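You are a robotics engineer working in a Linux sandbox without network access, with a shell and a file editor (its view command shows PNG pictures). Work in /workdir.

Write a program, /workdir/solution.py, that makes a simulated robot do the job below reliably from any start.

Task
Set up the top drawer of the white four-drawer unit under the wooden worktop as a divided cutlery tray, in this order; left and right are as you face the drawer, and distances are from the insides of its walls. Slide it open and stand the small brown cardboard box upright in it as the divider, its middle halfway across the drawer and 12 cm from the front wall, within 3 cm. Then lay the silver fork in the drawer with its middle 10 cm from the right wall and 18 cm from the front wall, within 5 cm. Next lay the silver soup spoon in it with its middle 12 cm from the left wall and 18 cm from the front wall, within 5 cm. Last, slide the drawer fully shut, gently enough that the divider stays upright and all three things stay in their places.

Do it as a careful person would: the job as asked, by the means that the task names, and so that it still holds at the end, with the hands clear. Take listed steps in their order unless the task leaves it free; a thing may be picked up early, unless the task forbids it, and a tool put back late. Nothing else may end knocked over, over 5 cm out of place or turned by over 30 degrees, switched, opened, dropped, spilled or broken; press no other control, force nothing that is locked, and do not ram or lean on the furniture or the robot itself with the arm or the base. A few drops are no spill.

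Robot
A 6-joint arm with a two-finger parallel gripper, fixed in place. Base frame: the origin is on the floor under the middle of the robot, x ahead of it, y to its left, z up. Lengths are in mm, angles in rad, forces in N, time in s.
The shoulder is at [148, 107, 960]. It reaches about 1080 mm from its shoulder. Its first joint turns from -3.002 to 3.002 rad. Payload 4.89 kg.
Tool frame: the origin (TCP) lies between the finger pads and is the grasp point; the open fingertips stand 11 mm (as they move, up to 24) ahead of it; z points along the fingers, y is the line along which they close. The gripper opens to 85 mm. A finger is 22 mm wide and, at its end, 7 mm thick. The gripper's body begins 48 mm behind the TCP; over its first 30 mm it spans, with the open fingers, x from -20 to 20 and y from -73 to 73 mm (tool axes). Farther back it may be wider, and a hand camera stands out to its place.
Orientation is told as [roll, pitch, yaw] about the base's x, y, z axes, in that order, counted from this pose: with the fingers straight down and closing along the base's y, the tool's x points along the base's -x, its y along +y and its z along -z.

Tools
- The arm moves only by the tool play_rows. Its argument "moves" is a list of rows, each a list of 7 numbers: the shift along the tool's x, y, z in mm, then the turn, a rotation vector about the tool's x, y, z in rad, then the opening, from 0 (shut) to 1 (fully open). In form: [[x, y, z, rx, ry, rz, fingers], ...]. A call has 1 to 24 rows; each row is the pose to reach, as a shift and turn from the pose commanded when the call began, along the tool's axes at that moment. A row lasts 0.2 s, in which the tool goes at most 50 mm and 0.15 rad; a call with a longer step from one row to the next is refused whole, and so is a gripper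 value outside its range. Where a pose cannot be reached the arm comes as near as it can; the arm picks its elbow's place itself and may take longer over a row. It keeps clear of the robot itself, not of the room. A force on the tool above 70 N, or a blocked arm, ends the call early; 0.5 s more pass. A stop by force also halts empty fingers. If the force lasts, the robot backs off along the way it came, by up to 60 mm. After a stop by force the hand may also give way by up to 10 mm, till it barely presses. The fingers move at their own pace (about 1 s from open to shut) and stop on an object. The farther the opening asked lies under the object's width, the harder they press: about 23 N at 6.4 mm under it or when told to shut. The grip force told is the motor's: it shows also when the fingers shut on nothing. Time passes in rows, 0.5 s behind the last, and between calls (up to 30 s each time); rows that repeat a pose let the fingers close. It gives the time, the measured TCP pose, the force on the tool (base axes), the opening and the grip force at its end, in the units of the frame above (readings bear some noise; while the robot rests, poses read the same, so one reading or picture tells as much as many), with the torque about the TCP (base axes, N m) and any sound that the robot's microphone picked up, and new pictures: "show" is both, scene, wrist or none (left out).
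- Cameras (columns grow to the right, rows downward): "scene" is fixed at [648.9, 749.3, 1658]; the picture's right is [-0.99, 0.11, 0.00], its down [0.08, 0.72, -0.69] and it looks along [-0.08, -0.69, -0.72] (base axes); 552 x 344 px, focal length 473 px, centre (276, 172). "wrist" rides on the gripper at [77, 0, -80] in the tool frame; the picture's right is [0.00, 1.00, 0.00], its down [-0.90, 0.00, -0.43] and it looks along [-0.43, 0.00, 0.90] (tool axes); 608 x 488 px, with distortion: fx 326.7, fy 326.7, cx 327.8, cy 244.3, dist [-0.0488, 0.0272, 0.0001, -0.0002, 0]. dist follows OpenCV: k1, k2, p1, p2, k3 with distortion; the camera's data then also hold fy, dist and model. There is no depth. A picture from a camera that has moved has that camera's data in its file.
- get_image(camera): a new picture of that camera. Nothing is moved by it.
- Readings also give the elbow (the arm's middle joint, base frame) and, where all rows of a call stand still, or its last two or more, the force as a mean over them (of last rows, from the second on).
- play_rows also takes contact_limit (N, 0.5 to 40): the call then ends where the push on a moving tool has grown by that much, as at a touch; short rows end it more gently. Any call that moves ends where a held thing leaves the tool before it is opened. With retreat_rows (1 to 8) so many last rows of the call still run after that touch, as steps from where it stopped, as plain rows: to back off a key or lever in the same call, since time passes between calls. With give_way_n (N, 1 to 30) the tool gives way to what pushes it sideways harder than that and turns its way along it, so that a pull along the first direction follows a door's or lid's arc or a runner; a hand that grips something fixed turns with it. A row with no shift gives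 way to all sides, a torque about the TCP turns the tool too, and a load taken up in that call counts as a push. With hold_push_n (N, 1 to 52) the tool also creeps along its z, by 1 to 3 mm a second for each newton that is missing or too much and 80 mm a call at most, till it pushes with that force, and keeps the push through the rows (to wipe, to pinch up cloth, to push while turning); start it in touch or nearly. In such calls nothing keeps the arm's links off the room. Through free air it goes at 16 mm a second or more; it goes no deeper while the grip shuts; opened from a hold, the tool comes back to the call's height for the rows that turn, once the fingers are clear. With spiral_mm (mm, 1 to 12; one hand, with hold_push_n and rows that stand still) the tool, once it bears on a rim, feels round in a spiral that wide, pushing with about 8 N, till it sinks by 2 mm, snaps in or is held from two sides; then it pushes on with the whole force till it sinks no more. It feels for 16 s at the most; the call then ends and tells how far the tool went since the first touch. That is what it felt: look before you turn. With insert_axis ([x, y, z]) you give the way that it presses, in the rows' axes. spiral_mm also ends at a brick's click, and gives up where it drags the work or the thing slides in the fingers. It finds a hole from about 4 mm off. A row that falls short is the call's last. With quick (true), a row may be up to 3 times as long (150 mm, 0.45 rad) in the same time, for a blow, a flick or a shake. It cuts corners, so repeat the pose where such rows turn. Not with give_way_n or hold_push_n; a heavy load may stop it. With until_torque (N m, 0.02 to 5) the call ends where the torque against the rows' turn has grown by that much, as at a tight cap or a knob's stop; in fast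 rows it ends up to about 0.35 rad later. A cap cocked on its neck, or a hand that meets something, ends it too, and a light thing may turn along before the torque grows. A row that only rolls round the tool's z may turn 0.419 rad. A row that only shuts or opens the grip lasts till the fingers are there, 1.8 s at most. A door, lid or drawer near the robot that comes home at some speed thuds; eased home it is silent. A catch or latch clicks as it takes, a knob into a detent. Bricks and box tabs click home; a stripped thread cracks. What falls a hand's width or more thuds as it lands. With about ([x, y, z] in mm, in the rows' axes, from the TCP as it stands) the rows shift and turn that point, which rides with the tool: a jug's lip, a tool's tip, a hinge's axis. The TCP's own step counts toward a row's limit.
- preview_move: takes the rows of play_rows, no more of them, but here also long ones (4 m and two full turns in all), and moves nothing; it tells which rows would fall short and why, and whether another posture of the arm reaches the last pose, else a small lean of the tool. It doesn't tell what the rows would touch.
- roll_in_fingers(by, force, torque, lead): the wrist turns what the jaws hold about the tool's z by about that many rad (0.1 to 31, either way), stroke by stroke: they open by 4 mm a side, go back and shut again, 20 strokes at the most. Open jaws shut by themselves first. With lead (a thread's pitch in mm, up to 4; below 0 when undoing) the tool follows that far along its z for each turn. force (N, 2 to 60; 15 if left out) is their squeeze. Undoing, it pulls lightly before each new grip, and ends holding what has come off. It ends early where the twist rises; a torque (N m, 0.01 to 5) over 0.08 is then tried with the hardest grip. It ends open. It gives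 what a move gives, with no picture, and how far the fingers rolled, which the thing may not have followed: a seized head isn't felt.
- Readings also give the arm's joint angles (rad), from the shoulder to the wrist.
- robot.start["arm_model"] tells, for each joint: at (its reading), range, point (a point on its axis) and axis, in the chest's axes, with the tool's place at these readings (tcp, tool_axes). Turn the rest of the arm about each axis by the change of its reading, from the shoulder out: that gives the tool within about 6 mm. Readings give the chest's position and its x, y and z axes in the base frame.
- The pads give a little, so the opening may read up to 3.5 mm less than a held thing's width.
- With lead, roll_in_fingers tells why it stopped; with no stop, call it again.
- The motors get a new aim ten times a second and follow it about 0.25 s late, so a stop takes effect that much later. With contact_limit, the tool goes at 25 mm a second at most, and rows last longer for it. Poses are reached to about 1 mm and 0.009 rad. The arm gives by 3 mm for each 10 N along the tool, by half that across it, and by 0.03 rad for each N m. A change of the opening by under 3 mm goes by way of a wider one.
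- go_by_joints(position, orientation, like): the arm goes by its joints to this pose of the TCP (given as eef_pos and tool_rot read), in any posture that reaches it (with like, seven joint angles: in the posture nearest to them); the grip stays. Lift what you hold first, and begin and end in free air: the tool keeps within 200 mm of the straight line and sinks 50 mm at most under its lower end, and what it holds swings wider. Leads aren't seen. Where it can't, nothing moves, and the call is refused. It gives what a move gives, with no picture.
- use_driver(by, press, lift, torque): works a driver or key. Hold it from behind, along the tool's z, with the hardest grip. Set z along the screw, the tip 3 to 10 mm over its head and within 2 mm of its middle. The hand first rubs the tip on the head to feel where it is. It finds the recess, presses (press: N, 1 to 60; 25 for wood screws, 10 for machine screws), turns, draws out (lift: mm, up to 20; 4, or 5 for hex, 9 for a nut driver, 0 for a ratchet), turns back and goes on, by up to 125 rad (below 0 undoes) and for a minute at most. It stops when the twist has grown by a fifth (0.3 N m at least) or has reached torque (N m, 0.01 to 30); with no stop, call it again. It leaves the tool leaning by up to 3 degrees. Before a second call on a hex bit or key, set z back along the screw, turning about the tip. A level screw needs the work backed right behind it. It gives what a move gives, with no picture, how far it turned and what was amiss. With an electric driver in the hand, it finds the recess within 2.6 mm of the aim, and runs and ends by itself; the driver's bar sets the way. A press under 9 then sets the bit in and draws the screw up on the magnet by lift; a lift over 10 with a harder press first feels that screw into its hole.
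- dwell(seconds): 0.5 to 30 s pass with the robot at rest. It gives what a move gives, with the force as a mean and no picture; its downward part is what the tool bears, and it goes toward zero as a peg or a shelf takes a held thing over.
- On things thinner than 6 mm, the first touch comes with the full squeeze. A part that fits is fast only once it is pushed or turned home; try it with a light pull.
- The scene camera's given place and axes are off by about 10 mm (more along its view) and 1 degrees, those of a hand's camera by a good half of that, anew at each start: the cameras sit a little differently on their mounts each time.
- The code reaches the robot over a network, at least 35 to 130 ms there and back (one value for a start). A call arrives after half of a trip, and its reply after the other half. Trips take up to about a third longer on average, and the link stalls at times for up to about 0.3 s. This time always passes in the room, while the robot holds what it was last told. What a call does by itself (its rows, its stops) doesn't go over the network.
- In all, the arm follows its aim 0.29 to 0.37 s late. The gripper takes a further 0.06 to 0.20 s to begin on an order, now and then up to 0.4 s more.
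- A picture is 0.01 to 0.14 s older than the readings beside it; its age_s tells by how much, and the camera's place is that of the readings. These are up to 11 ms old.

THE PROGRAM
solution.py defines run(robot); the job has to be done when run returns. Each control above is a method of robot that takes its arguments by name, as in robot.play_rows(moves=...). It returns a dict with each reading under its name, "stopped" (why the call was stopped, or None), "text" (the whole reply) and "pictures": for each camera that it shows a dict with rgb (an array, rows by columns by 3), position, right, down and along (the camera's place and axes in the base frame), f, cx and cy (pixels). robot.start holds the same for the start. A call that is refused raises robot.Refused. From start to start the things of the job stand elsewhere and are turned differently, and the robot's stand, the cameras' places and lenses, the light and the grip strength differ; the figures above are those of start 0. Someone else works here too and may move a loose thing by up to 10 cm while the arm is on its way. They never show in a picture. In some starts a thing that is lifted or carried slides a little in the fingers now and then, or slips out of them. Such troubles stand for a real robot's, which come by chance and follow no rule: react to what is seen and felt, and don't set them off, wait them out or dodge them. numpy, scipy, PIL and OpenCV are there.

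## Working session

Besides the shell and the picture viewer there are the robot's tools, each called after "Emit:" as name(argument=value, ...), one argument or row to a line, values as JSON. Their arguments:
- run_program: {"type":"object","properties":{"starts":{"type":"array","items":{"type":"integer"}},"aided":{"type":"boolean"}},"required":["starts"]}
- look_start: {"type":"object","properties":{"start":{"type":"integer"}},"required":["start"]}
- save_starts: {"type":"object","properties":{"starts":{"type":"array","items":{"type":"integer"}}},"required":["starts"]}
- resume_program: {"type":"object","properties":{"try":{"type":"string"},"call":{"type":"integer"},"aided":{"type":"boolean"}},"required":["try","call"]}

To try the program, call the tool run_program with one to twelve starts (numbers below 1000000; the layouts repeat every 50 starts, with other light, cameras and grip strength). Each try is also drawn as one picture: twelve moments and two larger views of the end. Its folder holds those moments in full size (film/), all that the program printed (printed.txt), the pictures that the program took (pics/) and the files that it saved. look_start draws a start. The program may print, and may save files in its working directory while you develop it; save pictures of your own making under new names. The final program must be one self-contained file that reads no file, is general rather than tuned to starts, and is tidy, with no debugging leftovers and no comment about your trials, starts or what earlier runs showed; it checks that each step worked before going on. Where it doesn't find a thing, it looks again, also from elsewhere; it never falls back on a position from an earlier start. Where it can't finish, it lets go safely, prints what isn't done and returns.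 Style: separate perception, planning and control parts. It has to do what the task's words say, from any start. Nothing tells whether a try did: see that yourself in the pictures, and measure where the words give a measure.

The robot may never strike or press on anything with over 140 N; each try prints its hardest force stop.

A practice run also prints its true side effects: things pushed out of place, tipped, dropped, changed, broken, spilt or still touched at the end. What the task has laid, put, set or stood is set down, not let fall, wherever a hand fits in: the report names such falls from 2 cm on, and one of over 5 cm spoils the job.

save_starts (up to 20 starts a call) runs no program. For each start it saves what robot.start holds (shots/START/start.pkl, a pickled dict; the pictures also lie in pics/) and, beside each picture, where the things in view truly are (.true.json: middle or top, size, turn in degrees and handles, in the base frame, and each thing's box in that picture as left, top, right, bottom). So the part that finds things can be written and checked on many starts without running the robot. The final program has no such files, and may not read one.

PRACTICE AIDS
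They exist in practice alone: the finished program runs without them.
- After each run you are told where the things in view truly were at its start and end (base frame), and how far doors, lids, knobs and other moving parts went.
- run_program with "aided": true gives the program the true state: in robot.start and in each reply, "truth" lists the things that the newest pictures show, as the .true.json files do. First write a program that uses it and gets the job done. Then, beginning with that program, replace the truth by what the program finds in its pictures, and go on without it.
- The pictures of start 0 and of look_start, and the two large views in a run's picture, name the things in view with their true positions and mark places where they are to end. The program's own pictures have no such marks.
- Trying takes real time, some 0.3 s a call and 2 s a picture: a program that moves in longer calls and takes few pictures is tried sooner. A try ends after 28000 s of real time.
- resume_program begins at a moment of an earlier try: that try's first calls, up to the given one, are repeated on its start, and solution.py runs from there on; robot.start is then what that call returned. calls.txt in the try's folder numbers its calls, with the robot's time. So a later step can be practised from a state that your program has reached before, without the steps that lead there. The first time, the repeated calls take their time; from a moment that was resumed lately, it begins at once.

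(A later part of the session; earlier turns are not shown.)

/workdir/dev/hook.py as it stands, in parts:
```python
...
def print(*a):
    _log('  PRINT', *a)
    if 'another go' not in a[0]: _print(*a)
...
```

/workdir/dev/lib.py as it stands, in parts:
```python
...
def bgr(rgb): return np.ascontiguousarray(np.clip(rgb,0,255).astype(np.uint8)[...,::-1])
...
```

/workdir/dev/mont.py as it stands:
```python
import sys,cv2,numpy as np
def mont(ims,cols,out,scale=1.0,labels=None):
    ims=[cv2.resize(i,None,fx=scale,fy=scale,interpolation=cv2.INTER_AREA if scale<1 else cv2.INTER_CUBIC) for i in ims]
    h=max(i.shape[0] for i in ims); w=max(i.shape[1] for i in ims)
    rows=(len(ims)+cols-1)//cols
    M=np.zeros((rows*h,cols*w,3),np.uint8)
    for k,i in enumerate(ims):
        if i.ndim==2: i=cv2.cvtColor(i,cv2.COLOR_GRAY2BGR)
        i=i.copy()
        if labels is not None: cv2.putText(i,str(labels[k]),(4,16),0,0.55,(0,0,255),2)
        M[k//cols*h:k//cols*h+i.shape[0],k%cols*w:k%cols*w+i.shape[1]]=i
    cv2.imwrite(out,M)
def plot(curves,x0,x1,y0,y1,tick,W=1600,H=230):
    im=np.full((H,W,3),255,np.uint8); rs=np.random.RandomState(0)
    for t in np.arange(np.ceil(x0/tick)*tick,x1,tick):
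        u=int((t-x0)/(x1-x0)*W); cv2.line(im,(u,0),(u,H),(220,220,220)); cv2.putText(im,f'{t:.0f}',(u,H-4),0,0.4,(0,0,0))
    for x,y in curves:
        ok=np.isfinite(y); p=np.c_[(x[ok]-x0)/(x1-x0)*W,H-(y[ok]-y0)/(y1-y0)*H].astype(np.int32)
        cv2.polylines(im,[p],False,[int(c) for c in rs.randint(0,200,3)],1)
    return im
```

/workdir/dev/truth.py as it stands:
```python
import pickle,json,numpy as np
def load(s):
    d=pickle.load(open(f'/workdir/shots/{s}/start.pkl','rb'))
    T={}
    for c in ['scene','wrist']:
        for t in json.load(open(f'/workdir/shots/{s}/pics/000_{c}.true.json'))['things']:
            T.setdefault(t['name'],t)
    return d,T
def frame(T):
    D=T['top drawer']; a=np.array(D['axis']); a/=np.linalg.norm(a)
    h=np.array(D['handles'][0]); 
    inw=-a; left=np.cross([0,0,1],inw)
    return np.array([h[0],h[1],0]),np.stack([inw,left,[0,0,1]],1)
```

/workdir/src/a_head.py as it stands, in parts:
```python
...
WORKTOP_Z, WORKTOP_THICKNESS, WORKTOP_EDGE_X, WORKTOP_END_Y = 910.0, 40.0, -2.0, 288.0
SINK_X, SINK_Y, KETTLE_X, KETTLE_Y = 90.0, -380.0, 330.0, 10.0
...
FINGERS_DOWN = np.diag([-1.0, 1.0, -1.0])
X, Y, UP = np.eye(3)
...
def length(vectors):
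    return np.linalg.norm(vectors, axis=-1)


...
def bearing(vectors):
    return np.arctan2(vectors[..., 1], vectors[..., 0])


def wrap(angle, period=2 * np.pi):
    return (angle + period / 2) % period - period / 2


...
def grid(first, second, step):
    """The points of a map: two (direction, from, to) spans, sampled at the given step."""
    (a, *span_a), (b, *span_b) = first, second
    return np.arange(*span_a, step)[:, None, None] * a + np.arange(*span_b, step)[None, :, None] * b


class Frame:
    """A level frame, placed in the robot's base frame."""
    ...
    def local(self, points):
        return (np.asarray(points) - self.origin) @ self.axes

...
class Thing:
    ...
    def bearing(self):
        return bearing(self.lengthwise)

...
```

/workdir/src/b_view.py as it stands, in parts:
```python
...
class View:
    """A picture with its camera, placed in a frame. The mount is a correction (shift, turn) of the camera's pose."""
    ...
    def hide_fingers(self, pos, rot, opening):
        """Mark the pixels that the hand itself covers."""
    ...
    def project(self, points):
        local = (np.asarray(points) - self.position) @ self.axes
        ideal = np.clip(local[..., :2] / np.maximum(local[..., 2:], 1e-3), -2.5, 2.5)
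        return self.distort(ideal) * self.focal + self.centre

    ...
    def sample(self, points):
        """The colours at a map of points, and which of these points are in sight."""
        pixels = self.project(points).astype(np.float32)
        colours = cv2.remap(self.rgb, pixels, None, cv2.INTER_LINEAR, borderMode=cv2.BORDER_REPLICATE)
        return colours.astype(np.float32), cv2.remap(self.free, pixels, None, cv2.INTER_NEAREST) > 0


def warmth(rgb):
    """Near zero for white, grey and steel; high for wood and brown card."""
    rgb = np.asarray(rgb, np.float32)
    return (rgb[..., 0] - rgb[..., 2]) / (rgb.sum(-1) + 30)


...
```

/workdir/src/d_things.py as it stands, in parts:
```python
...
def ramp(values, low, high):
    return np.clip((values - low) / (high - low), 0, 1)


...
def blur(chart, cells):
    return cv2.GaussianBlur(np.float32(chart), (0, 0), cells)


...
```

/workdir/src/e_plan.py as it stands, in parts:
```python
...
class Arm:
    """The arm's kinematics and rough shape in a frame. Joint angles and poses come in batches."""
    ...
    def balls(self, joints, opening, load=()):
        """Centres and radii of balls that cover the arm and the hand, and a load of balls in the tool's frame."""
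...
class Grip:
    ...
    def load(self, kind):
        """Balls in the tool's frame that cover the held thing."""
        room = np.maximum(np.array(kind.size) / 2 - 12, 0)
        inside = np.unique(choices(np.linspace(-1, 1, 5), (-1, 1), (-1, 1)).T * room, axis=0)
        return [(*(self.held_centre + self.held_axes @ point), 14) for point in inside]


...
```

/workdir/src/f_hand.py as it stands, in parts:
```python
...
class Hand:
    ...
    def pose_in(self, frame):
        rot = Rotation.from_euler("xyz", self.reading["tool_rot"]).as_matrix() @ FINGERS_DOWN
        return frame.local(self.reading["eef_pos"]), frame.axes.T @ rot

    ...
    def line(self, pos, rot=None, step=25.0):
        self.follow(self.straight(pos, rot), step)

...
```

View /workdir/view/a.png

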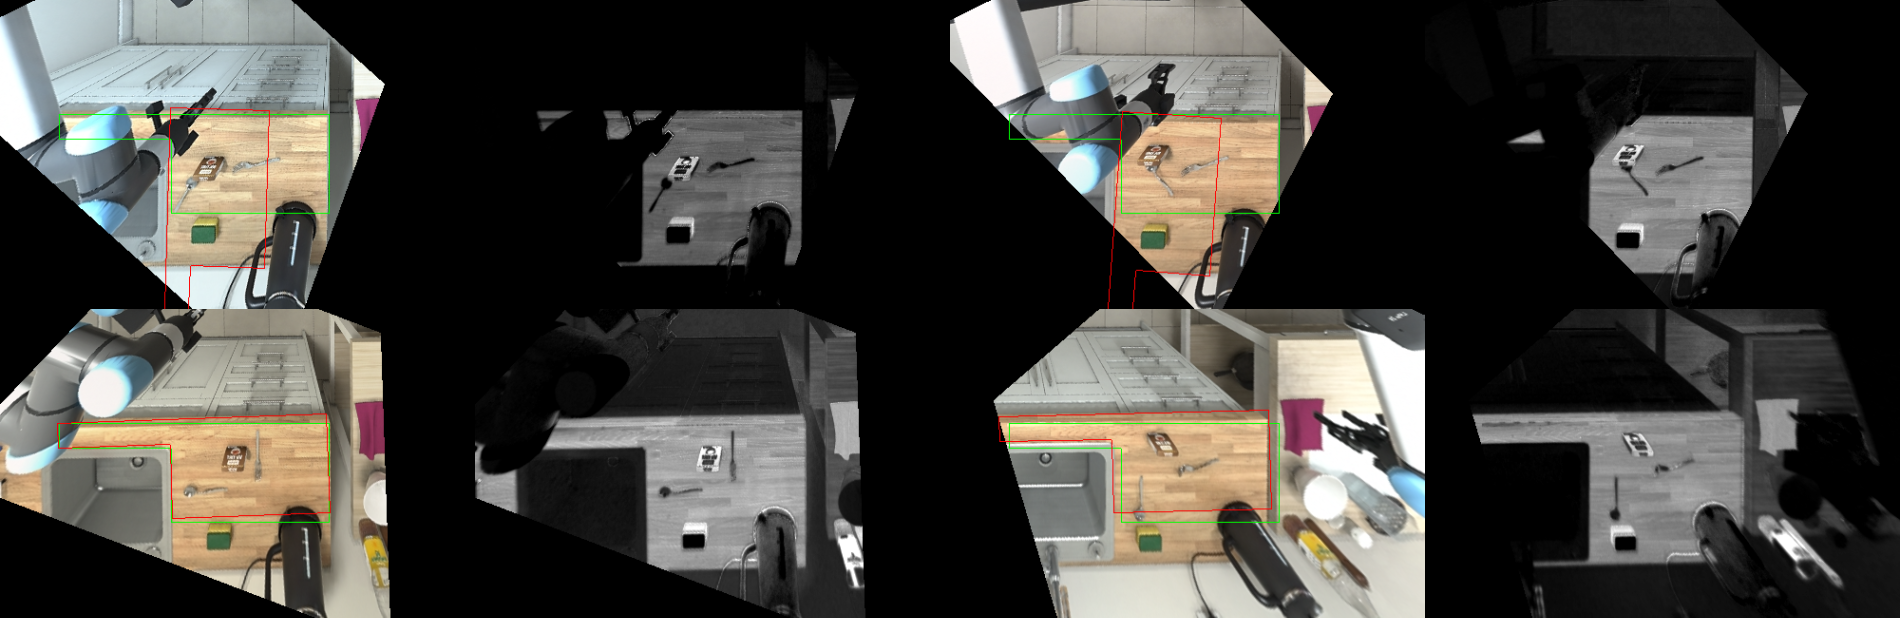

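Emit:
save_starts(
  starts=[1020,1021,1022,1023,1024,1025,1026,1027,1028,1029,1030,1031,1032,1033,1034,1035,1036,1037,1038,1039],
)

```text
shots/1020: start.pkl, pics/000_scene.true.json, pics/000_wrist.true.json
shots/1021: start.pkl, pics/000_scene.true.json, pics/000_wrist.true.json
shots/1022: start.pkl, pics/000_scene.true.json, pics/000_wrist.true.json
shots/1023: start.pkl, pics/000_scene.true.json, pics/000_wrist.true.json
shots/1024: start.pkl, pics/000_scene.true.json, pics/000_wrist.true.json
shots/1025: start.pkl, pics/000_scene.true.json, pics/000_wrist.true.json
shots/1026: start.pkl, pics/000_scene.true.json, pics/000_wrist.true.json
shots/1027: start.pkl, pics/000_scene.true.json, pics/000_wrist.true.json
shots/1028: start.pkl, pics/000_scene.true.json, pics/000_wrist.true.json
shots/1029: start.pkl, pics/000_scene.true.json, pics/000_wrist.true.json
shots/1030: start.pkl, pics/000_scene.true.json, pics/000_wrist.true.json
shots/1031: start.pkl, pics/000_scene.true.json, pics/000_wrist.true.json
shots/1032: start.pkl, pics/000_scene.true.json, pics/000_wrist.true.json
shots/1033: start.pkl, pics/000_scene.true.json, pics/000_wrist.true.json
shots/1034: start.pkl, pics/000_scene.true.json, pics/000_wrist.true.json
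shots/1035: start.pkl, pics/000_scene.true.json, pics/000_wrist.true.json
shots/1036: start.pkl, pics/000_scene.true.json, pics/000_wrist.true.json
shots/1037: start.pkl, pics/000_scene.true.json, pics/000_wrist.true.json
shots/1038: start.pkl, pics/000_scene.true.json, pics/000_wrist.true.json
shots/1039: start.pkl, pics/000_scene.true.json, pics/000_wrist.true.json
```

Emit:
save_starts(
  starts=[1040,1041,1042,1043,1044,1045,1046,1047,1048,1049,1050,1051,1052,1053,1054,1055,1056,1057,1058,1059],
)

```text
shots/1040: start.pkl, pics/000_scene.true.json, pics/000_wrist.true.json
shots/1041: start.pkl, pics/000_scene.true.json, pics/000_wrist.true.json
shots/1042: start.pkl, pics/000_scene.true.json, pics/000_wrist.true.json
shots/1043: start.pkl, pics/000_scene.true.json, pics/000_wrist.true.json
shots/1044: start.pkl, pics/000_scene.true.json, pics/000_wrist.true.json
shots/1045: start.pkl, pics/000_scene.true.json, pics/000_wrist.true.json
shots/1046: start.pkl, pics/000_scene.true.json, pics/000_wrist.true.json
shots/1047: start.pkl, pics/000_scene.true.json, pics/000_wrist.true.json
shots/1048: start.pkl, pics/000_scene.true.json, pics/000_wrist.true.json
shots/1049: start.pkl, pics/000_scene.true.json, pics/000_wrist.true.json
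shots/1050: start.pkl, pics/000_scene.true.json, pics/000_wrist.true.json
shots/1051: start.pkl, pics/000_scene.true.json, pics/000_wrist.true.json
shots/1052: start.pkl, pics/000_scene.true.json, pics/000_wrist.true.json
shots/1053: start.pkl, pics/000_scene.true.json, pics/000_wrist.true.json
shots/1054: start.pkl, pics/000_scene.true.json, pics/000_wrist.true.json
shots/1055: start.pkl, pics/000_scene.true.json, pics/000_wrist.true.json
shots/1056: start.pkl, pics/000_scene.true.json, pics/000_wrist.true.json
shots/1057: start.pkl, pics/000_scene.true.json, pics/000_wrist.true.json
shots/1058: start.pkl, pics/000_scene.true.json, pics/000_wrist.true.json
shots/1059: start.pkl, pics/000_scene.true.json, pics/000_wrist.true.json
```

Emit:
save_starts(
  starts=[1060,1061,1062,1063,1064,1065,1066,1067,1068,1069,1070,1071,1072,1073,1074,1075,1076,1077,1078,1079],
)

```text
shots/1060: start.pkl, pics/000_scene.true.json, pics/000_wrist.true.json
shots/1061: start.pkl, pics/000_scene.true.json, pics/000_wrist.true.json
shots/1062: start.pkl, pics/000_scene.true.json, pics/000_wrist.true.json
shots/1063: start.pkl, pics/000_scene.true.json, pics/000_wrist.true.json
shots/1064: start.pkl, pics/000_scene.true.json, pics/000_wrist.true.json
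shots/1065: start.pkl, pics/000_scene.true.json, pics/000_wrist.true.json
shots/1066: start.pkl, pics/000_scene.true.json, pics/000_wrist.true.json
shots/1067: start.pkl, pics/000_scene.true.json, pics/000_wrist.true.json
shots/1068: start.pkl, pics/000_scene.true.json, pics/000_wrist.true.json
shots/1069: start.pkl, pics/000_scene.true.json, pics/000_wrist.true.json
shots/1070: start.pkl, pics/000_scene.true.json, pics/000_wrist.true.json
shots/1071: start.pkl, pics/000_scene.true.json, pics/000_wrist.true.json
shots/1072: start.pkl, pics/000_scene.true.json, pics/000_wrist.true.json
shots/1073: start.pkl, pics/000_scene.true.json, pics/000_wrist.true.json
shots/1074: start.pkl, pics/000_scene.true.json, pics/000_wrist.true.json
shots/1075: start.pkl, pics/000_scene.true.json, pics/000_wrist.true.json
shots/1076: start.pkl, pics/000_scene.true.json, pics/000_wrist.true.json
shots/1077: start.pkl, pics/000_scene.true.json, pics/000_wrist.true.json
shots/1078: start.pkl, pics/000_scene.true.json, pics/000_wrist.true.json
shots/1079: start.pkl, pics/000_scene.true.json, pics/000_wrist.true.json
```

Emit:
save_starts(
  starts=[1080,1081,1082,1083,1084,1085,1086,1087,1088,1089,1090,1091,1092,1093,1094,1095,1096,1097,103,111],
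)

```text
shots/1080: start.pkl, pics/000_scene.true.json, pics/000_wrist.true.json
shots/1081: start.pkl, pics/000_scene.true.json, pics/000_wrist.true.json
shots/1082: start.pkl, pics/000_scene.true.json, pics/000_wrist.true.json
shots/1083: start.pkl, pics/000_scene.true.json, pics/000_wrist.true.json
shots/1084: start.pkl, pics/000_scene.true.json, pics/000_wrist.true.json
shots/1085: start.pkl, pics/000_scene.true.json, pics/000_wrist.true.json
shots/1086: start.pkl, pics/000_scene.true.json, pics/000_wrist.true.json
shots/1087: start.pkl, pics/000_scene.true.json, pics/000_wrist.true.json
shots/1088: start.pkl, pics/000_scene.true.json, pics/000_wrist.true.json
shots/1089: start.pkl, pics/000_scene.true.json, pics/000_wrist.true.json
shots/1090: start.pkl, pics/000_scene.true.json, pics/000_wrist.true.json
shots/1091: start.pkl, pics/000_scene.true.json, pics/000_wrist.true.json
shots/1092: start.pkl, pics/000_scene.true.json, pics/000_wrist.true.json
shots/1093: start.pkl, pics/000_scene.true.json, pics/000_wrist.true.json
shots/1094: start.pkl, pics/000_scene.true.json, pics/000_wrist.true.json
shots/1095: start.pkl, pics/000_scene.true.json, pics/000_wrist.true.json
shots/1096: start.pkl, pics/000_scene.true.json, pics/000_wrist.true.json
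shots/1097: start.pkl, pics/000_scene.true.json, pics/000_wrist.true.json
shots/103: start.pkl, pics/000_scene.true.json, pics/000_wrist.true.json
shots/111: start.pkl, pics/000_scene.true.json, pics/000_wrist.true.json
```

```bash
cd /workdir; cd dev; cat > w2.py <<'E'
from lib import *
from multiprocessing import Pool
cv2.setNumThreads(1)
def agreement(warm, seen, wood, care):
    def total(first, second):
        return cv2.matchTemplate(first, second, cv2.TM_CCORR)
    count = total(seen, care) + 1
    share, mean = total(seen, wood) / count, total(warm, care) / count
    spread = (share * (1 - share) + 0.01) * (total(warm * warm, care) / count - mean ** 2 + 1e-4)
    return (total(warm, wood) / count - share * mean) / np.sqrt(spread) * (count > 0.4 * 33*68)
def plan(full):
    points = grid((X, -250, 750 if full else 400), (Y, -850, 500), 20.) + WORKTOP_Z * UP
    x, y = points[..., 0], points[..., 1]
    wood = (x > -22) & (y < WORKTOP_END_Y) & ((x < SINK_X) | (y > SINK_Y)) & (x<600)
    care=~((x>400)&(y>0)) if full else np.ones_like(wood)
    return points,np.float32(wood&care),np.float32(care)
def one(s):
    d,T=truth.load(s); o,R=truth.frame(T); t=Frame(o,bearing(R[:,0])); pic=d['pictures']['scene']
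    arm=Arm(d,Frame()); j=np.array(d['joint angles'])[length(d['arm_model']['axis'])>.5]
    C,Rr=arm.balls(j[None],85.); out={}
    limits = np.percentile(warmth(pic["rgb"]), [20, 93]).astype(np.float32)
    room=grid((X, 0, 2000), (Y, -1800, 1500), 20.0) + WORKTOP_Z * UP
    for mask in (0,1):
        free=np.ones(pic['rgb'].shape[:2],np.uint8); v=View(pic,Frame())
        if mask:
            for c,r in zip(C[0],Rr): cv2.circle(free,v.project(c).round().astype(int).tolist(),int((r+25)*v.focal[0]/max((c-v.position)@v.axes[:,2],100)),0,-1)
        for angle in np.radians(np.arange(0,360,3)):
            f=Frame(angle=angle); v=View(pic,f); v.free=free; rgb,seen=v.sample(room); seen=seen.astype(np.float32); warm=np.clip(warmth(rgb),*limits)*seen
            for full in (0,1):
                P,wood,care=plan(full); sc=agreement(warm,seen,wood,care); org=room[:sc.shape[0],:sc.shape[1]]-P[0,0]
                right=(abs(wrap(angle-t.angle))<.3)&(length(org@f.axes.T-t.origin)<200)
                ok=(org[...,0]>400)&(length(org)<1400)
                for con in (0,1):
                    k=(mask,full,con); a=out.setdefault(k,[0,0,0,0,0]); m=ok|(con==0)
                    rs=(sc*(right&m)); ws=sc*(~right&m)
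                    if rs.max()>a[0]: a[0]=rs.max(); c=np.unravel_index(rs.argmax(),rs.shape); a[3]=length(org[c]@f.axes.T-t.origin); a[4]=abs(np.degrees(wrap(angle-t.angle)))
                    far=ws*((abs(wrap(angle-t.angle))>.7)|(length(org@f.axes.T-t.origin)>400))
                    if far.max()>a[1]: a[1]=far.max(); a[2]=np.degrees(wrap(angle-t.angle))
    return s,out,t.local(np.zeros(3))
if __name__=='__main__':
    S=sorted(map(int,os.listdir('/workdir/shots')))
    R=Pool(2).map(one,S); pickle.dump(R,open('/tmp/w2.pkl','wb'))
    B=np.array([r[2] for r in R]); print('base x',B[:,0].min(),B[:,0].max(),'y',B[:,1].min(),B[:,1].max(),'r',length(B).max())
    for k in R[0][1]:
        A=np.array([r[1][k] for r in R]); m=A[:,0]-A[:,1]; o=np.argsort(m)[:4]
        print('mask,full,con',k,'right',np.percentile(A[:,0],[0,5,50]).round(2),'wrong',np.percentile(A[:,1],[50,100]).round(2),'err',np.percentile(A[:,3],[50,100]).round(),A[:,4].max().round(),'margin',[(R[i][0],round(float(m[i]),2),round(A[i,2])) for i in o])
E
time python w2.py
```

```text
base x -902.2682527940345 -502.0 y -691.0 259.0 r 948.1350114830692
mask,full,con (0, 0, 0) right [0.61 0.73 0.86] wrong [0.68 0.84] err [25. 79.] 3.0 margin [(111, -0.07, 75), (1001, -0.04, 60), (1081, -0.02, 90), (1033, -0.01, 90)]
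mask,full,con (0, 0, 1) right [0.61 0.73 0.86] wrong [0.64 0.81] err [25. 79.] 3.0 margin [(111, -0.04, 66), (1001, -0.04, 60), (1037, -0.01, 6), (1081, 0.02, 84)]
mask,full,con (0, 1, 0) right [0.62 0.73 0.84] wrong [0.66 0.79] err [25. 79.] 6.0 margin [(1001, -0.05, 72), (111, -0.01, 75), (1037, -0.0, 6), (1048, 0.02, 63)]
mask,full,con (0, 1, 1) right [0.62 0.73 0.84] wrong [0.63 0.79] err [25. 79.] 6.0 margin [(1001, -0.03, 63), (1037, -0.0, 6), (111, 0.0, 63), (1020, 0.04, 60)]
mask,full,con (1, 0, 0) right [0.65 0.74 0.88] wrong [0.68 0.87] err [27. 79.] 3.0 margin [(1001, -0.04, 60), (1033, -0.03, 90), (1079, -0.02, 90), (1081, 0.0, 90)]
mask,full,con (1, 0, 1) right [0.65 0.74 0.88] wrong [0.64 0.86] err [27. 79.] 3.0 margin [(1001, -0.04, 60), (1020, 0.01, 63), (1033, 0.02, 84), (1008, 0.03, 63)]
mask,full,con (1, 1, 0) right [0.66 0.74 0.85] wrong [0.67 0.86] err [25. 79.] 3.0 margin [(1001, -0.05, 72), (1046, -0.02, 3), (1020, 0.02, 60), (1003, 0.04, 78)]
mask,full,con (1, 1, 1) right [0.66 0.74 0.85] wrong [0.64 0.86] err [25. 79.] 3.0 margin [(1001, -0.03, 63), (1046, -0.02, 3), (1020, 0.02, 60), (1008, 0.05, 57)]
real	1m46.017s
user	3m27.475s
sys	0m0.433s
```

```bash
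cd /workdir/dev; cat > w3.py <<'E'
from lib import *
S=list(map(int,sys.argv[1].split(','))); ims=[]
for s in S:
    d,T=truth.load(s); ims.append(bgr(d['pictures']['scene']['rgb']))
for s in S:
    d,T=truth.load(s); ims.append(cv2.resize(bgr(d['pictures']['wrist']['rgb']),(428,344)))
mont(ims,4,'../view/a.png',0.75,S+S)
E
python w3.py 1001,1020,1008,1046,1033,1081,1037,1079
```

```text
(no output)
```

View /workdir/view/a.png

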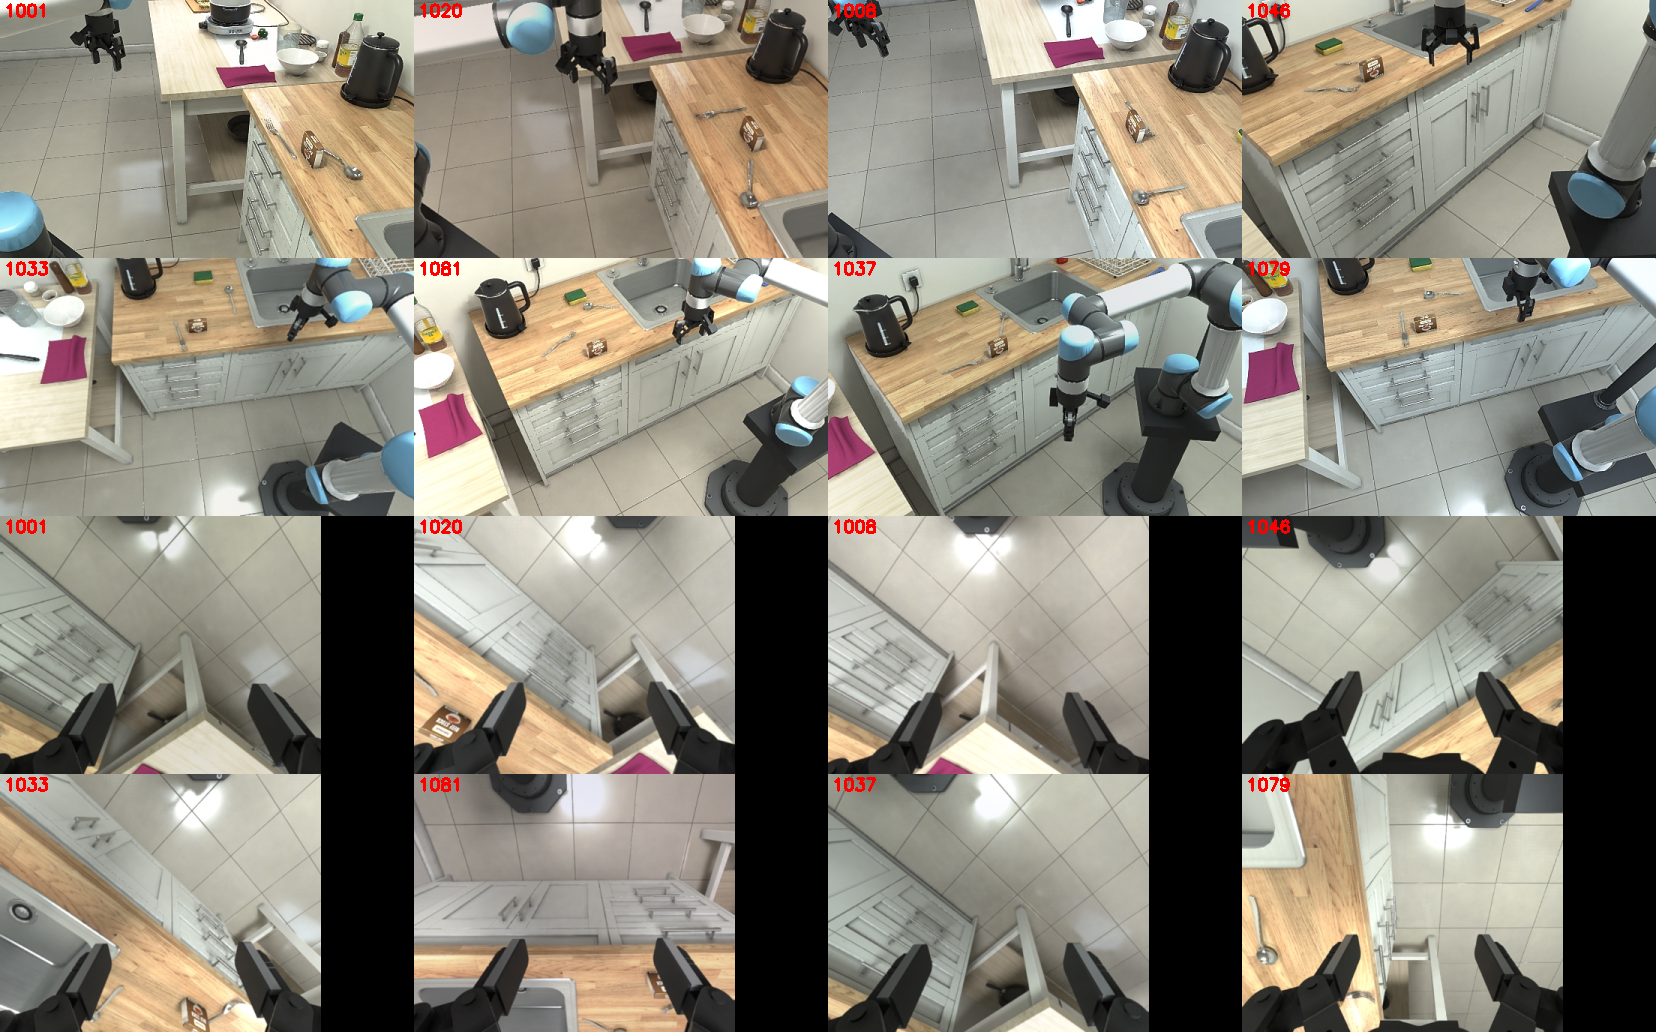

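```bash
cd /workdir/dev; cat > w4.py <<'E'
from lib import *
S=sorted(map(int,os.listdir('/workdir/shots')))
def orange(rgb,q=30):
    red, green, blue = np.moveaxis(np.log(cv2.GaussianBlur(np.float32(rgb),(0,0),1.5) + 20), -1, 0)
    return np.minimum(*(step - np.percentile(step, q) for step in (red - green, green - blue)))
P=grid((X,-700,800),(Y,-1700,900),10.)+WORKTOP_Z*UP; x,y=P[...,0],P[...,1]
reg=dict(wood=(x>50)&(x<350)&(y>-330)&(y<230),table=(x>-300)&(x<-100)&(y>450)&(y<800),floor=(x<-120)&(y<200))
st={}; acc=0;cnt=0
for s in S:
    d,T=truth.load(s); o,R=truth.frame(T); t=Frame(o,bearing(R[:,0]))
    for cam in ('scene','wrist'):
        pic=d['pictures'][cam]; v=View(pic,t); O=orange(pic['rgb']); px=v.project(P).astype(np.float32)
        if cam=='wrist':
            v.hide_fingers(t.local(d['eef_pos']),t.axes.T@Rotation.from_euler('xyz',d['tool_rot']).as_matrix()@FINGERS_DOWN,85)
        m=cv2.remap(O,px,None,cv2.INTER_LINEAR); seen=v.sample(P)[1]
        if cam=='scene': acc=acc+ramp(m,.05,.13)*seen; cnt=cnt+seen
        for k,r in reg.items():
            if (r&seen).sum()>100: st.setdefault((cam,k),[]).append(np.percentile(m[r&seen],[20,50,90]))
for k,a in st.items(): print(k,len(a),'min',np.min(a,0).round(3),'med',np.median(a,0).round(3),'max',np.max(a,0).round(3))
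im=cv2.cvtColor(np.uint8(255*acc/np.maximum(cnt,1)),cv2.COLOR_GRAY2BGR); im[cnt<3]=(80,0,0); im=cv2.resize(im,None,fx=4,fy=4)
for yy in range(-1600,900,200): cv2.putText(im,str(yy),(int((yy+1700)*.4),14),0,.4,(0,255,255)); cv2.line(im,(int((yy+1700)*.4),0),(int((yy+1700)*.4),600),(0,90,90))
for xx in range(-600,800,200): cv2.putText(im,str(xx),(0,int((xx+700)*.4)),0,.4,(0,255,255)); cv2.line(im,(0,int((xx+700)*.4)),(1040,int((xx+700)*.4)),(0,90,90))
cv2.imwrite('../view/a.png',im)
E
python w4.py
```

```text
('scene', 'wood') 150 min [0.076 0.147 0.181] med [0.156 0.173 0.2  ] max [0.17  0.186 0.215]
('scene', 'floor') 150 min [-0.249 -0.021  0.005] med [-0.012 -0.001  0.022] max [0.012 0.029 0.077]
('wrist', 'wood') 100 min [-0.012  0.059  0.123] med [0.145 0.165 0.199] max [0.178 0.193 0.249]
('wrist', 'floor') 150 min [-0.032 -0.023  0.005] med [-0.013  0.008  0.023] max [0.007 0.024 0.043]
('wrist', 'table') 13 min [-0.053 -0.028  0.014] med [0.015 0.022 0.035] max [0.042 0.046 0.053]
('scene', 'table') 66 min [-0.347 -0.111 -0.037] med [0.03  0.042 0.051] max [0.07  0.073 0.078]
```

View /workdir/view/a.png

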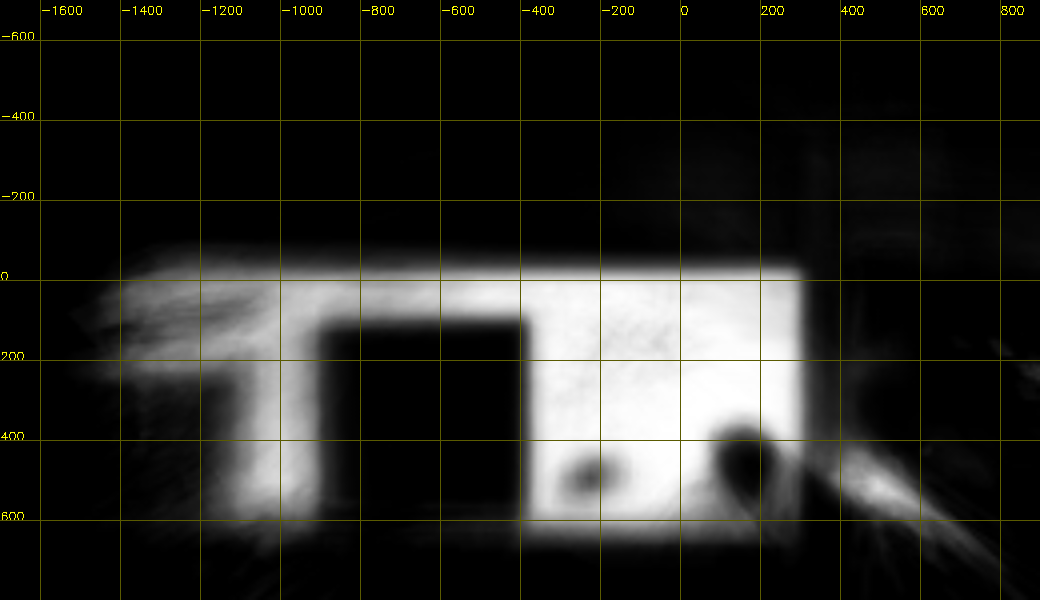

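```bash
cd /workdir/dev; cat > w5.py <<'E'
from lib import *
from multiprocessing import Pool
cv2.setNumThreads(1)
def orange(rgb):
    red, green, blue = np.moveaxis(np.log(blur(rgb,1.5) + 20), -1, 0)
    return ramp(np.minimum(*(step - np.percentile(step, 30) for step in (red - green, green - blue))),.07,.13)
P = grid((X, -40, 620), (Y, -1100, 300), 20.) + WORKTOP_Z * UP; x, y = P[..., 0], P[..., 1]
wood = np.float32((x > -22) & (y < WORKTOP_END_Y) & ((x < SINK_X) | (y > SINK_Y)|(y<-900)))
def one(s):
    d,T=truth.load(s); o,R=truth.frame(T); t=Frame(o,bearing(R[:,0])); out={}
    room=grid((X, -700, 2000), (Y, -2400, 1600), 20.0) + WORKTOP_Z * UP
    O={c:np.float32(orange(d['pictures'][c]['rgb'])) for c in ('scene','wrist')}
    free={c:View(d['pictures'][c],Frame()) for c in O}
    free['wrist'].hide_fingers(np.array(d['eef_pos']),Rotation.from_euler('xyz',d['tool_rot']).as_matrix()@FINGERS_DOWN,85)
    for angle in np.radians(np.arange(0,360,3)):
        f=Frame(angle=angle); M={}
        for c in O:
            px=View(d['pictures'][c],f).project(room).astype(np.float32)
            seen=np.float32(cv2.remap(free[c].free,px,None,cv2.INTER_NEAREST)>0); M[c]=(cv2.remap(O[c],px,None,cv2.INTER_LINEAR)*seen,seen)
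        for both in (0,1):
          for base in (.35,.5):
            if both: ev=np.maximum(M['scene'][0],M['wrist'][0]); seen=np.maximum(M['scene'][1],M['wrist'][1])
            else: ev,seen=M['scene']
            sc=cv2.matchTemplate(ev-np.float32(base)*seen,wood,cv2.TM_CCORR)/(1-base)/ev.sum(); org=room[:sc.shape[0],:sc.shape[1]]-P[0,0]
            right=(abs(wrap(angle-t.angle))<.3)&(length(org@f.axes.T-t.origin)<200)
            ok=(org[...,0]>400)&(length(org)<1400)
            for con in (0,1):
                k=(both,base,con); a=out.setdefault(k,[0,0,0,0,0]); m=ok|(con==0)
                rs=(sc*(right&m)); ws=sc*(~right&m)
                if rs.max()>a[0]: a[0]=rs.max(); c=np.unravel_index(rs.argmax(),rs.shape); a[3]=length(org[c]@f.axes.T-t.origin); a[4]=abs(np.degrees(wrap(angle-t.angle)))
                far=ws*((abs(wrap(angle-t.angle))>.7)|(length(org@f.axes.T-t.origin)>400))
                if far.max()>a[1]: a[1]=far.max(); a[2]=np.degrees(wrap(angle-t.angle))
    return s,out
if __name__=='__main__':
    S=sorted(map(int,os.listdir('/workdir/shots')))
    R=Pool(2).map(one,S)
    for k in R[0][1]:
        A=np.array([r[1][k] for r in R]); m=A[:,1]/A[:,0]; o=np.argsort(-m)[:4]
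        print('both,base,con',k,'right',np.percentile(A[:,0],[0,5,50]).round(2),'wrong',np.percentile(A[:,1],[50,100]).round(2),'err',np.percentile(A[:,3],[50,95,100]).round(),A[:,4].max().round(),'ratio',[(R[i][0],round(float(m[i]),2),round(A[i,2])) for i in o])
E
time python w5.py
```

```text
both,base,con (0, 0.35, 0) right [0.65 0.71 0.83] wrong [0.72 0.88] err [32. 73. 92.] 15.0 ratio [(1032, 1.1, -177), (3, 1.07, 132), (111, 1.06, 90), (1046, 1.03, 126)]
both,base,con (0, 0.35, 1) right [0.65 0.71 0.83] wrong [0.57 0.77] err [32. 73. 92.] 15.0 ratio [(111, 0.96, 63), (1008, 0.93, 63), (13, 0.93, 48), (1081, 0.92, 84)]
both,base,con (0, 0.5, 0) right [0.41 0.57 0.74] wrong [0.62 1.41] err [ 35.  71. 151.] 15.0 ratio [(1032, 1.92, -177), (3, 1.35, 132), (6, 1.19, 126), (1081, 1.16, 90)]
both,base,con (0, 0.5, 1) right [0.41 0.57 0.74] wrong [0.46 0.68] err [ 35.  71. 151.] 15.0 ratio [(1081, 1.04, 84), (1008, 0.99, 63), (1087, 0.97, 81), (111, 0.97, 63)]
both,base,con (1, 0.35, 0) right [0.65 0.7  0.82] wrong [0.72 0.86] err [31. 71. 92.] 15.0 ratio [(3, 1.1, 132), (111, 1.05, 87), (1046, 1.05, 126), (103, 1.02, 87)]
both,base,con (1, 0.35, 1) right [0.65 0.7  0.82] wrong [0.57 0.77] err [31. 71. 92.] 15.0 ratio [(111, 0.97, 63), (13, 0.96, 48), (1008, 0.93, 63), (1081, 0.91, 84)]
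both,base,con (1, 0.5, 0) right [0.41 0.58 0.74] wrong [0.64 0.81] err [ 32.  71. 131.] 15.0 ratio [(3, 1.4, 132), (6, 1.19, 126), (103, 1.15, 87), (111, 1.13, 90)]
both,base,con (1, 0.5, 1) right [0.41 0.58 0.74] wrong [0.46 0.67] err [ 32.  71. 131.] 15.0 ratio [(1081, 1.01, 84), (1008, 0.99, 63), (13, 0.99, 48), (111, 0.97, 63)]/workdir/dev/w5.py:24: RuntimeWarning: divide by zero encountered in divide
  sc=cv2.matchTemplate(ev-np.float32(base)*seen,wood,cv2.TM_CCORR)/(1-base)/ev.sum(); org=room[:sc.shape[0],:sc.shape[1]]-P[0,0]
/workdir/dev/w5.py:24: RuntimeWarning: invalid value encountered in divide
  sc=cv2.matchTemplate(ev-np.float32(base)*seen,wood,cv2.TM_CCORR)/(1-base)/ev.sum(); org=room[:sc.shape[0],:sc.shape[1]]-P[0,0]
/workdir/dev/w5.py:29: RuntimeWarning: invalid value encountered in multiply
  rs=(sc*(right&m)); ws=sc*(~right&m)
/workdir/dev/w5.py:24: RuntimeWarning: divide by zero encountered in divide
  sc=cv2.matchTemplate(ev-np.float32(base)*seen,wood,cv2.TM_CCORR)/(1-base)/ev.sum(); org=room[:sc.shape[0],:sc.shape[1]]-P[0,0]
/workdir/dev/w5.py:24: RuntimeWarning: invalid value encountered in divide
  sc=cv2.matchTemplate(ev-np.float32(base)*seen,wood,cv2.TM_CCORR)/(1-base)/ev.sum(); org=room[:sc.shape[0],:sc.shape[1]]-P[0,0]
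/workdir/dev/w5.py:29: RuntimeWarning: invalid value encountered in multiply
  rs=(sc*(right&m)); ws=sc*(~right&m)

real	1m50.490s
user	3m35.894s
sys	0m0.545s
```

```bash
cd /workdir/dev; cat > w6.py <<'E'
from lib import *
from multiprocessing import Pool
from w5 import orange
cv2.setNumThreads(1)
P = grid((X, -100, 700), (Y, -1100, 380), 20.) + WORKTOP_Z * UP; x, y = P[..., 0], P[..., 1]
wood = np.float32((x > -22) & (y < WORKTOP_END_Y) & ((x < SINK_X) | (y > SINK_Y)|(y<-900))&(x<620))
def slopes(m,s): return np.dstack(np.gradient(blur(m,s)))
TT={'all':slopes(wood,.8),'front':slopes(wood,.8)*np.float32(x<400)[...,None]}
def one(s):
    d,T=truth.load(s); o,R=truth.frame(T); t=Frame(o,bearing(R[:,0])); out={}
    room=grid((X, -700, 2000), (Y, -2400, 1600), 20.0) + WORKTOP_Z * UP
    O={c:np.float32(orange(d['pictures'][c]['rgb'])) for c in ('scene','wrist')}
    free={c:View(d['pictures'][c],Frame()) for c in O}
    free['wrist'].hide_fingers(np.array(d['eef_pos']),Rotation.from_euler('xyz',d['tool_rot']).as_matrix()@FINGERS_DOWN,85)
    for angle in np.radians(np.arange(0,360,2)):
        f=Frame(angle=angle); M={}
        for c in O:
            px=View(d['pictures'][c],f).project(room).astype(np.float32)
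            seen=cv2.erode(cv2.remap(free[c].free,px,None,cv2.INTER_NEAREST),np.ones((3,3),np.uint8))
            M[c]=slopes(cv2.remap(O[c],px,None,cv2.INTER_LINEAR,borderMode=cv2.BORDER_REPLICATE),.6)*np.float32(seen)[...,None]
        for both in (0,1):
          for base in TT:
            ev=M['scene']+M['wrist'] if both else M['scene']
            sc=cv2.matchTemplate(ev,TT[base],cv2.TM_CCORR); org=room[:sc.shape[0],:sc.shape[1]]-P[0,0]
            right=(abs(wrap(angle-t.angle))<.2)&(length(org@f.axes.T-t.origin)<150)
            ok=(org[...,0]>400)&(length(org)<1400)
            for con in (0,1):
                k=(both,base,con); a=out.setdefault(k,[0,0,0,0,0]); m=ok|(con==0)
                rs=(sc*(right&m)); ws=sc*(~right&m)
                if rs.max()>a[0]: a[0]=rs.max(); c=np.unravel_index(rs.argmax(),rs.shape); a[3]=length(org[c]@f.axes.T-t.origin); a[4]=abs(np.degrees(wrap(angle-t.angle)))
                if ws.max()>a[1]: a[1]=ws.max(); a[2]=np.degrees(wrap(angle-t.angle))
    return s,out
if __name__=='__main__':
    S=sorted(map(int,os.listdir('/workdir/shots')))
    R=Pool(2).map(one,S)
    for k in R[0][1]:
        A=np.array([r[1][k] for r in R]); m=A[:,1]/A[:,0]; o=np.argsort(-m)[:4]
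        print('both,base,con',k,'right',np.percentile(A[:,0],[0,5,50]).round(1),'wrong',np.percentile(A[:,1],[50,100]).round(1),'err',np.percentile(A[:,3],[50,95,100]).round(),A[:,4].max().round(),'ratio',np.median(m).round(2),[(R[i][0],round(float(m[i]),2),round(A[i,2])) for i in o])
E
time python w6.py
```

```text
both,base,con (0, 'all', 0) right [13.8 21.2 38.3] wrong [24.8 34.5] err [30. 67. 94.] 5.0 ratio 0.67 [(13, 0.95, -5), (1001, 0.94, -15), (111, 0.92, 90), (1027, 0.91, -88)]
both,base,con (0, 'all', 1) right [13.8 21.2 38.3] wrong [24.4 34.5] err [30. 67. 94.] 5.0 ratio 0.66 [(13, 0.95, -5), (1001, 0.94, -15), (1061, 0.84, 0), (1050, 0.82, -1)]
both,base,con (0, 'front', 0) right [13.8 17.9 29.5] wrong [20.9 28. ] err [28. 61. 89.] 3.0 ratio 0.7 [(3, 0.96, 89), (1034, 0.95, -14), (1044, 0.93, -15), (1001, 0.91, -15)]
both,base,con (0, 'front', 1) right [13.8 17.9 29.5] wrong [20.9 28. ] err [28. 61. 89.] 3.0 ratio 0.69 [(1034, 0.95, -14), (1044, 0.93, -15), (1001, 0.91, -15), (1017, 0.86, -1)]
both,base,con (1, 'all', 0) right [14.  24.4 41.8] wrong [28.9 46.2] err [27. 62. 94.] 5.0 ratio 0.69 [(111, 0.94, 88), (1090, 0.94, 91), (1027, 0.93, -88), (1001, 0.93, -15)]
both,base,con (1, 'all', 1) right [14.  24.4 41.8] wrong [28.4 46.2] err [27. 62. 94.] 5.0 ratio 0.68 [(1001, 0.93, -15), (13, 0.92, -5), (1044, 0.89, -3), (1061, 0.86, 0)]
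both,base,con (1, 'front', 0) right [13.9 19.7 33.9] wrong [23.9 40.1] err [24. 57. 89.] 3.0 ratio 0.72 [(3, 0.95, 89), (1001, 0.91, -15), (1017, 0.88, -1), (1027, 0.86, 88)]
both,base,con (1, 'front', 1) right [13.9 19.7 33.9] wrong [23.9 40.1] err [24. 57. 89.] 3.0 ratio 0.72 [(1001, 0.91, -15), (1017, 0.88, -1), (1034, 0.85, -14), (1046, 0.85, 3)]
real	3m53.300s
user	7m36.596s
sys	0m0.495s
```

```bash
cd /workdir/dev; cat > w7.py <<'E'
from lib import *
from w5 import orange
S=list(map(int,sys.argv[1].split(','))); ims=[]
pts=grid((X,-400,800),(Y,-1200,700),4.0)+WORKTOP_Z*UP
for row in (0,1):
  for s in S:
    d,T=truth.load(s); o,R=truth.frame(T); t=Frame(o,bearing(R[:,0])); pic=d['pictures']['scene']; v=View(pic,t)
    rgb,seen=v.sample(pts)
    im=bgr(rgb*seen[...,None]) if row==0 else cv2.cvtColor(np.uint8(255*cv2.remap(np.float32(orange(pic['rgb'])),v.project(pts).astype(np.float32),None,1)),cv2.COLOR_GRAY2BGR)
    q=np.array([[-22,-1100],[-22,288],[620,288],[620,-380],[90,-380],[90,-900]]); cv2.polylines(im,[((q-pts[0,0,:2])[:,::-1]/4).astype(np.int32)],False,(0,255,0),1)
    ims.append(im)
mont(ims,len(S),'../view/a.png',0.9,S+S)
E
python w7.py 1001,13,1044,1061
```

```text
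(no output)
```

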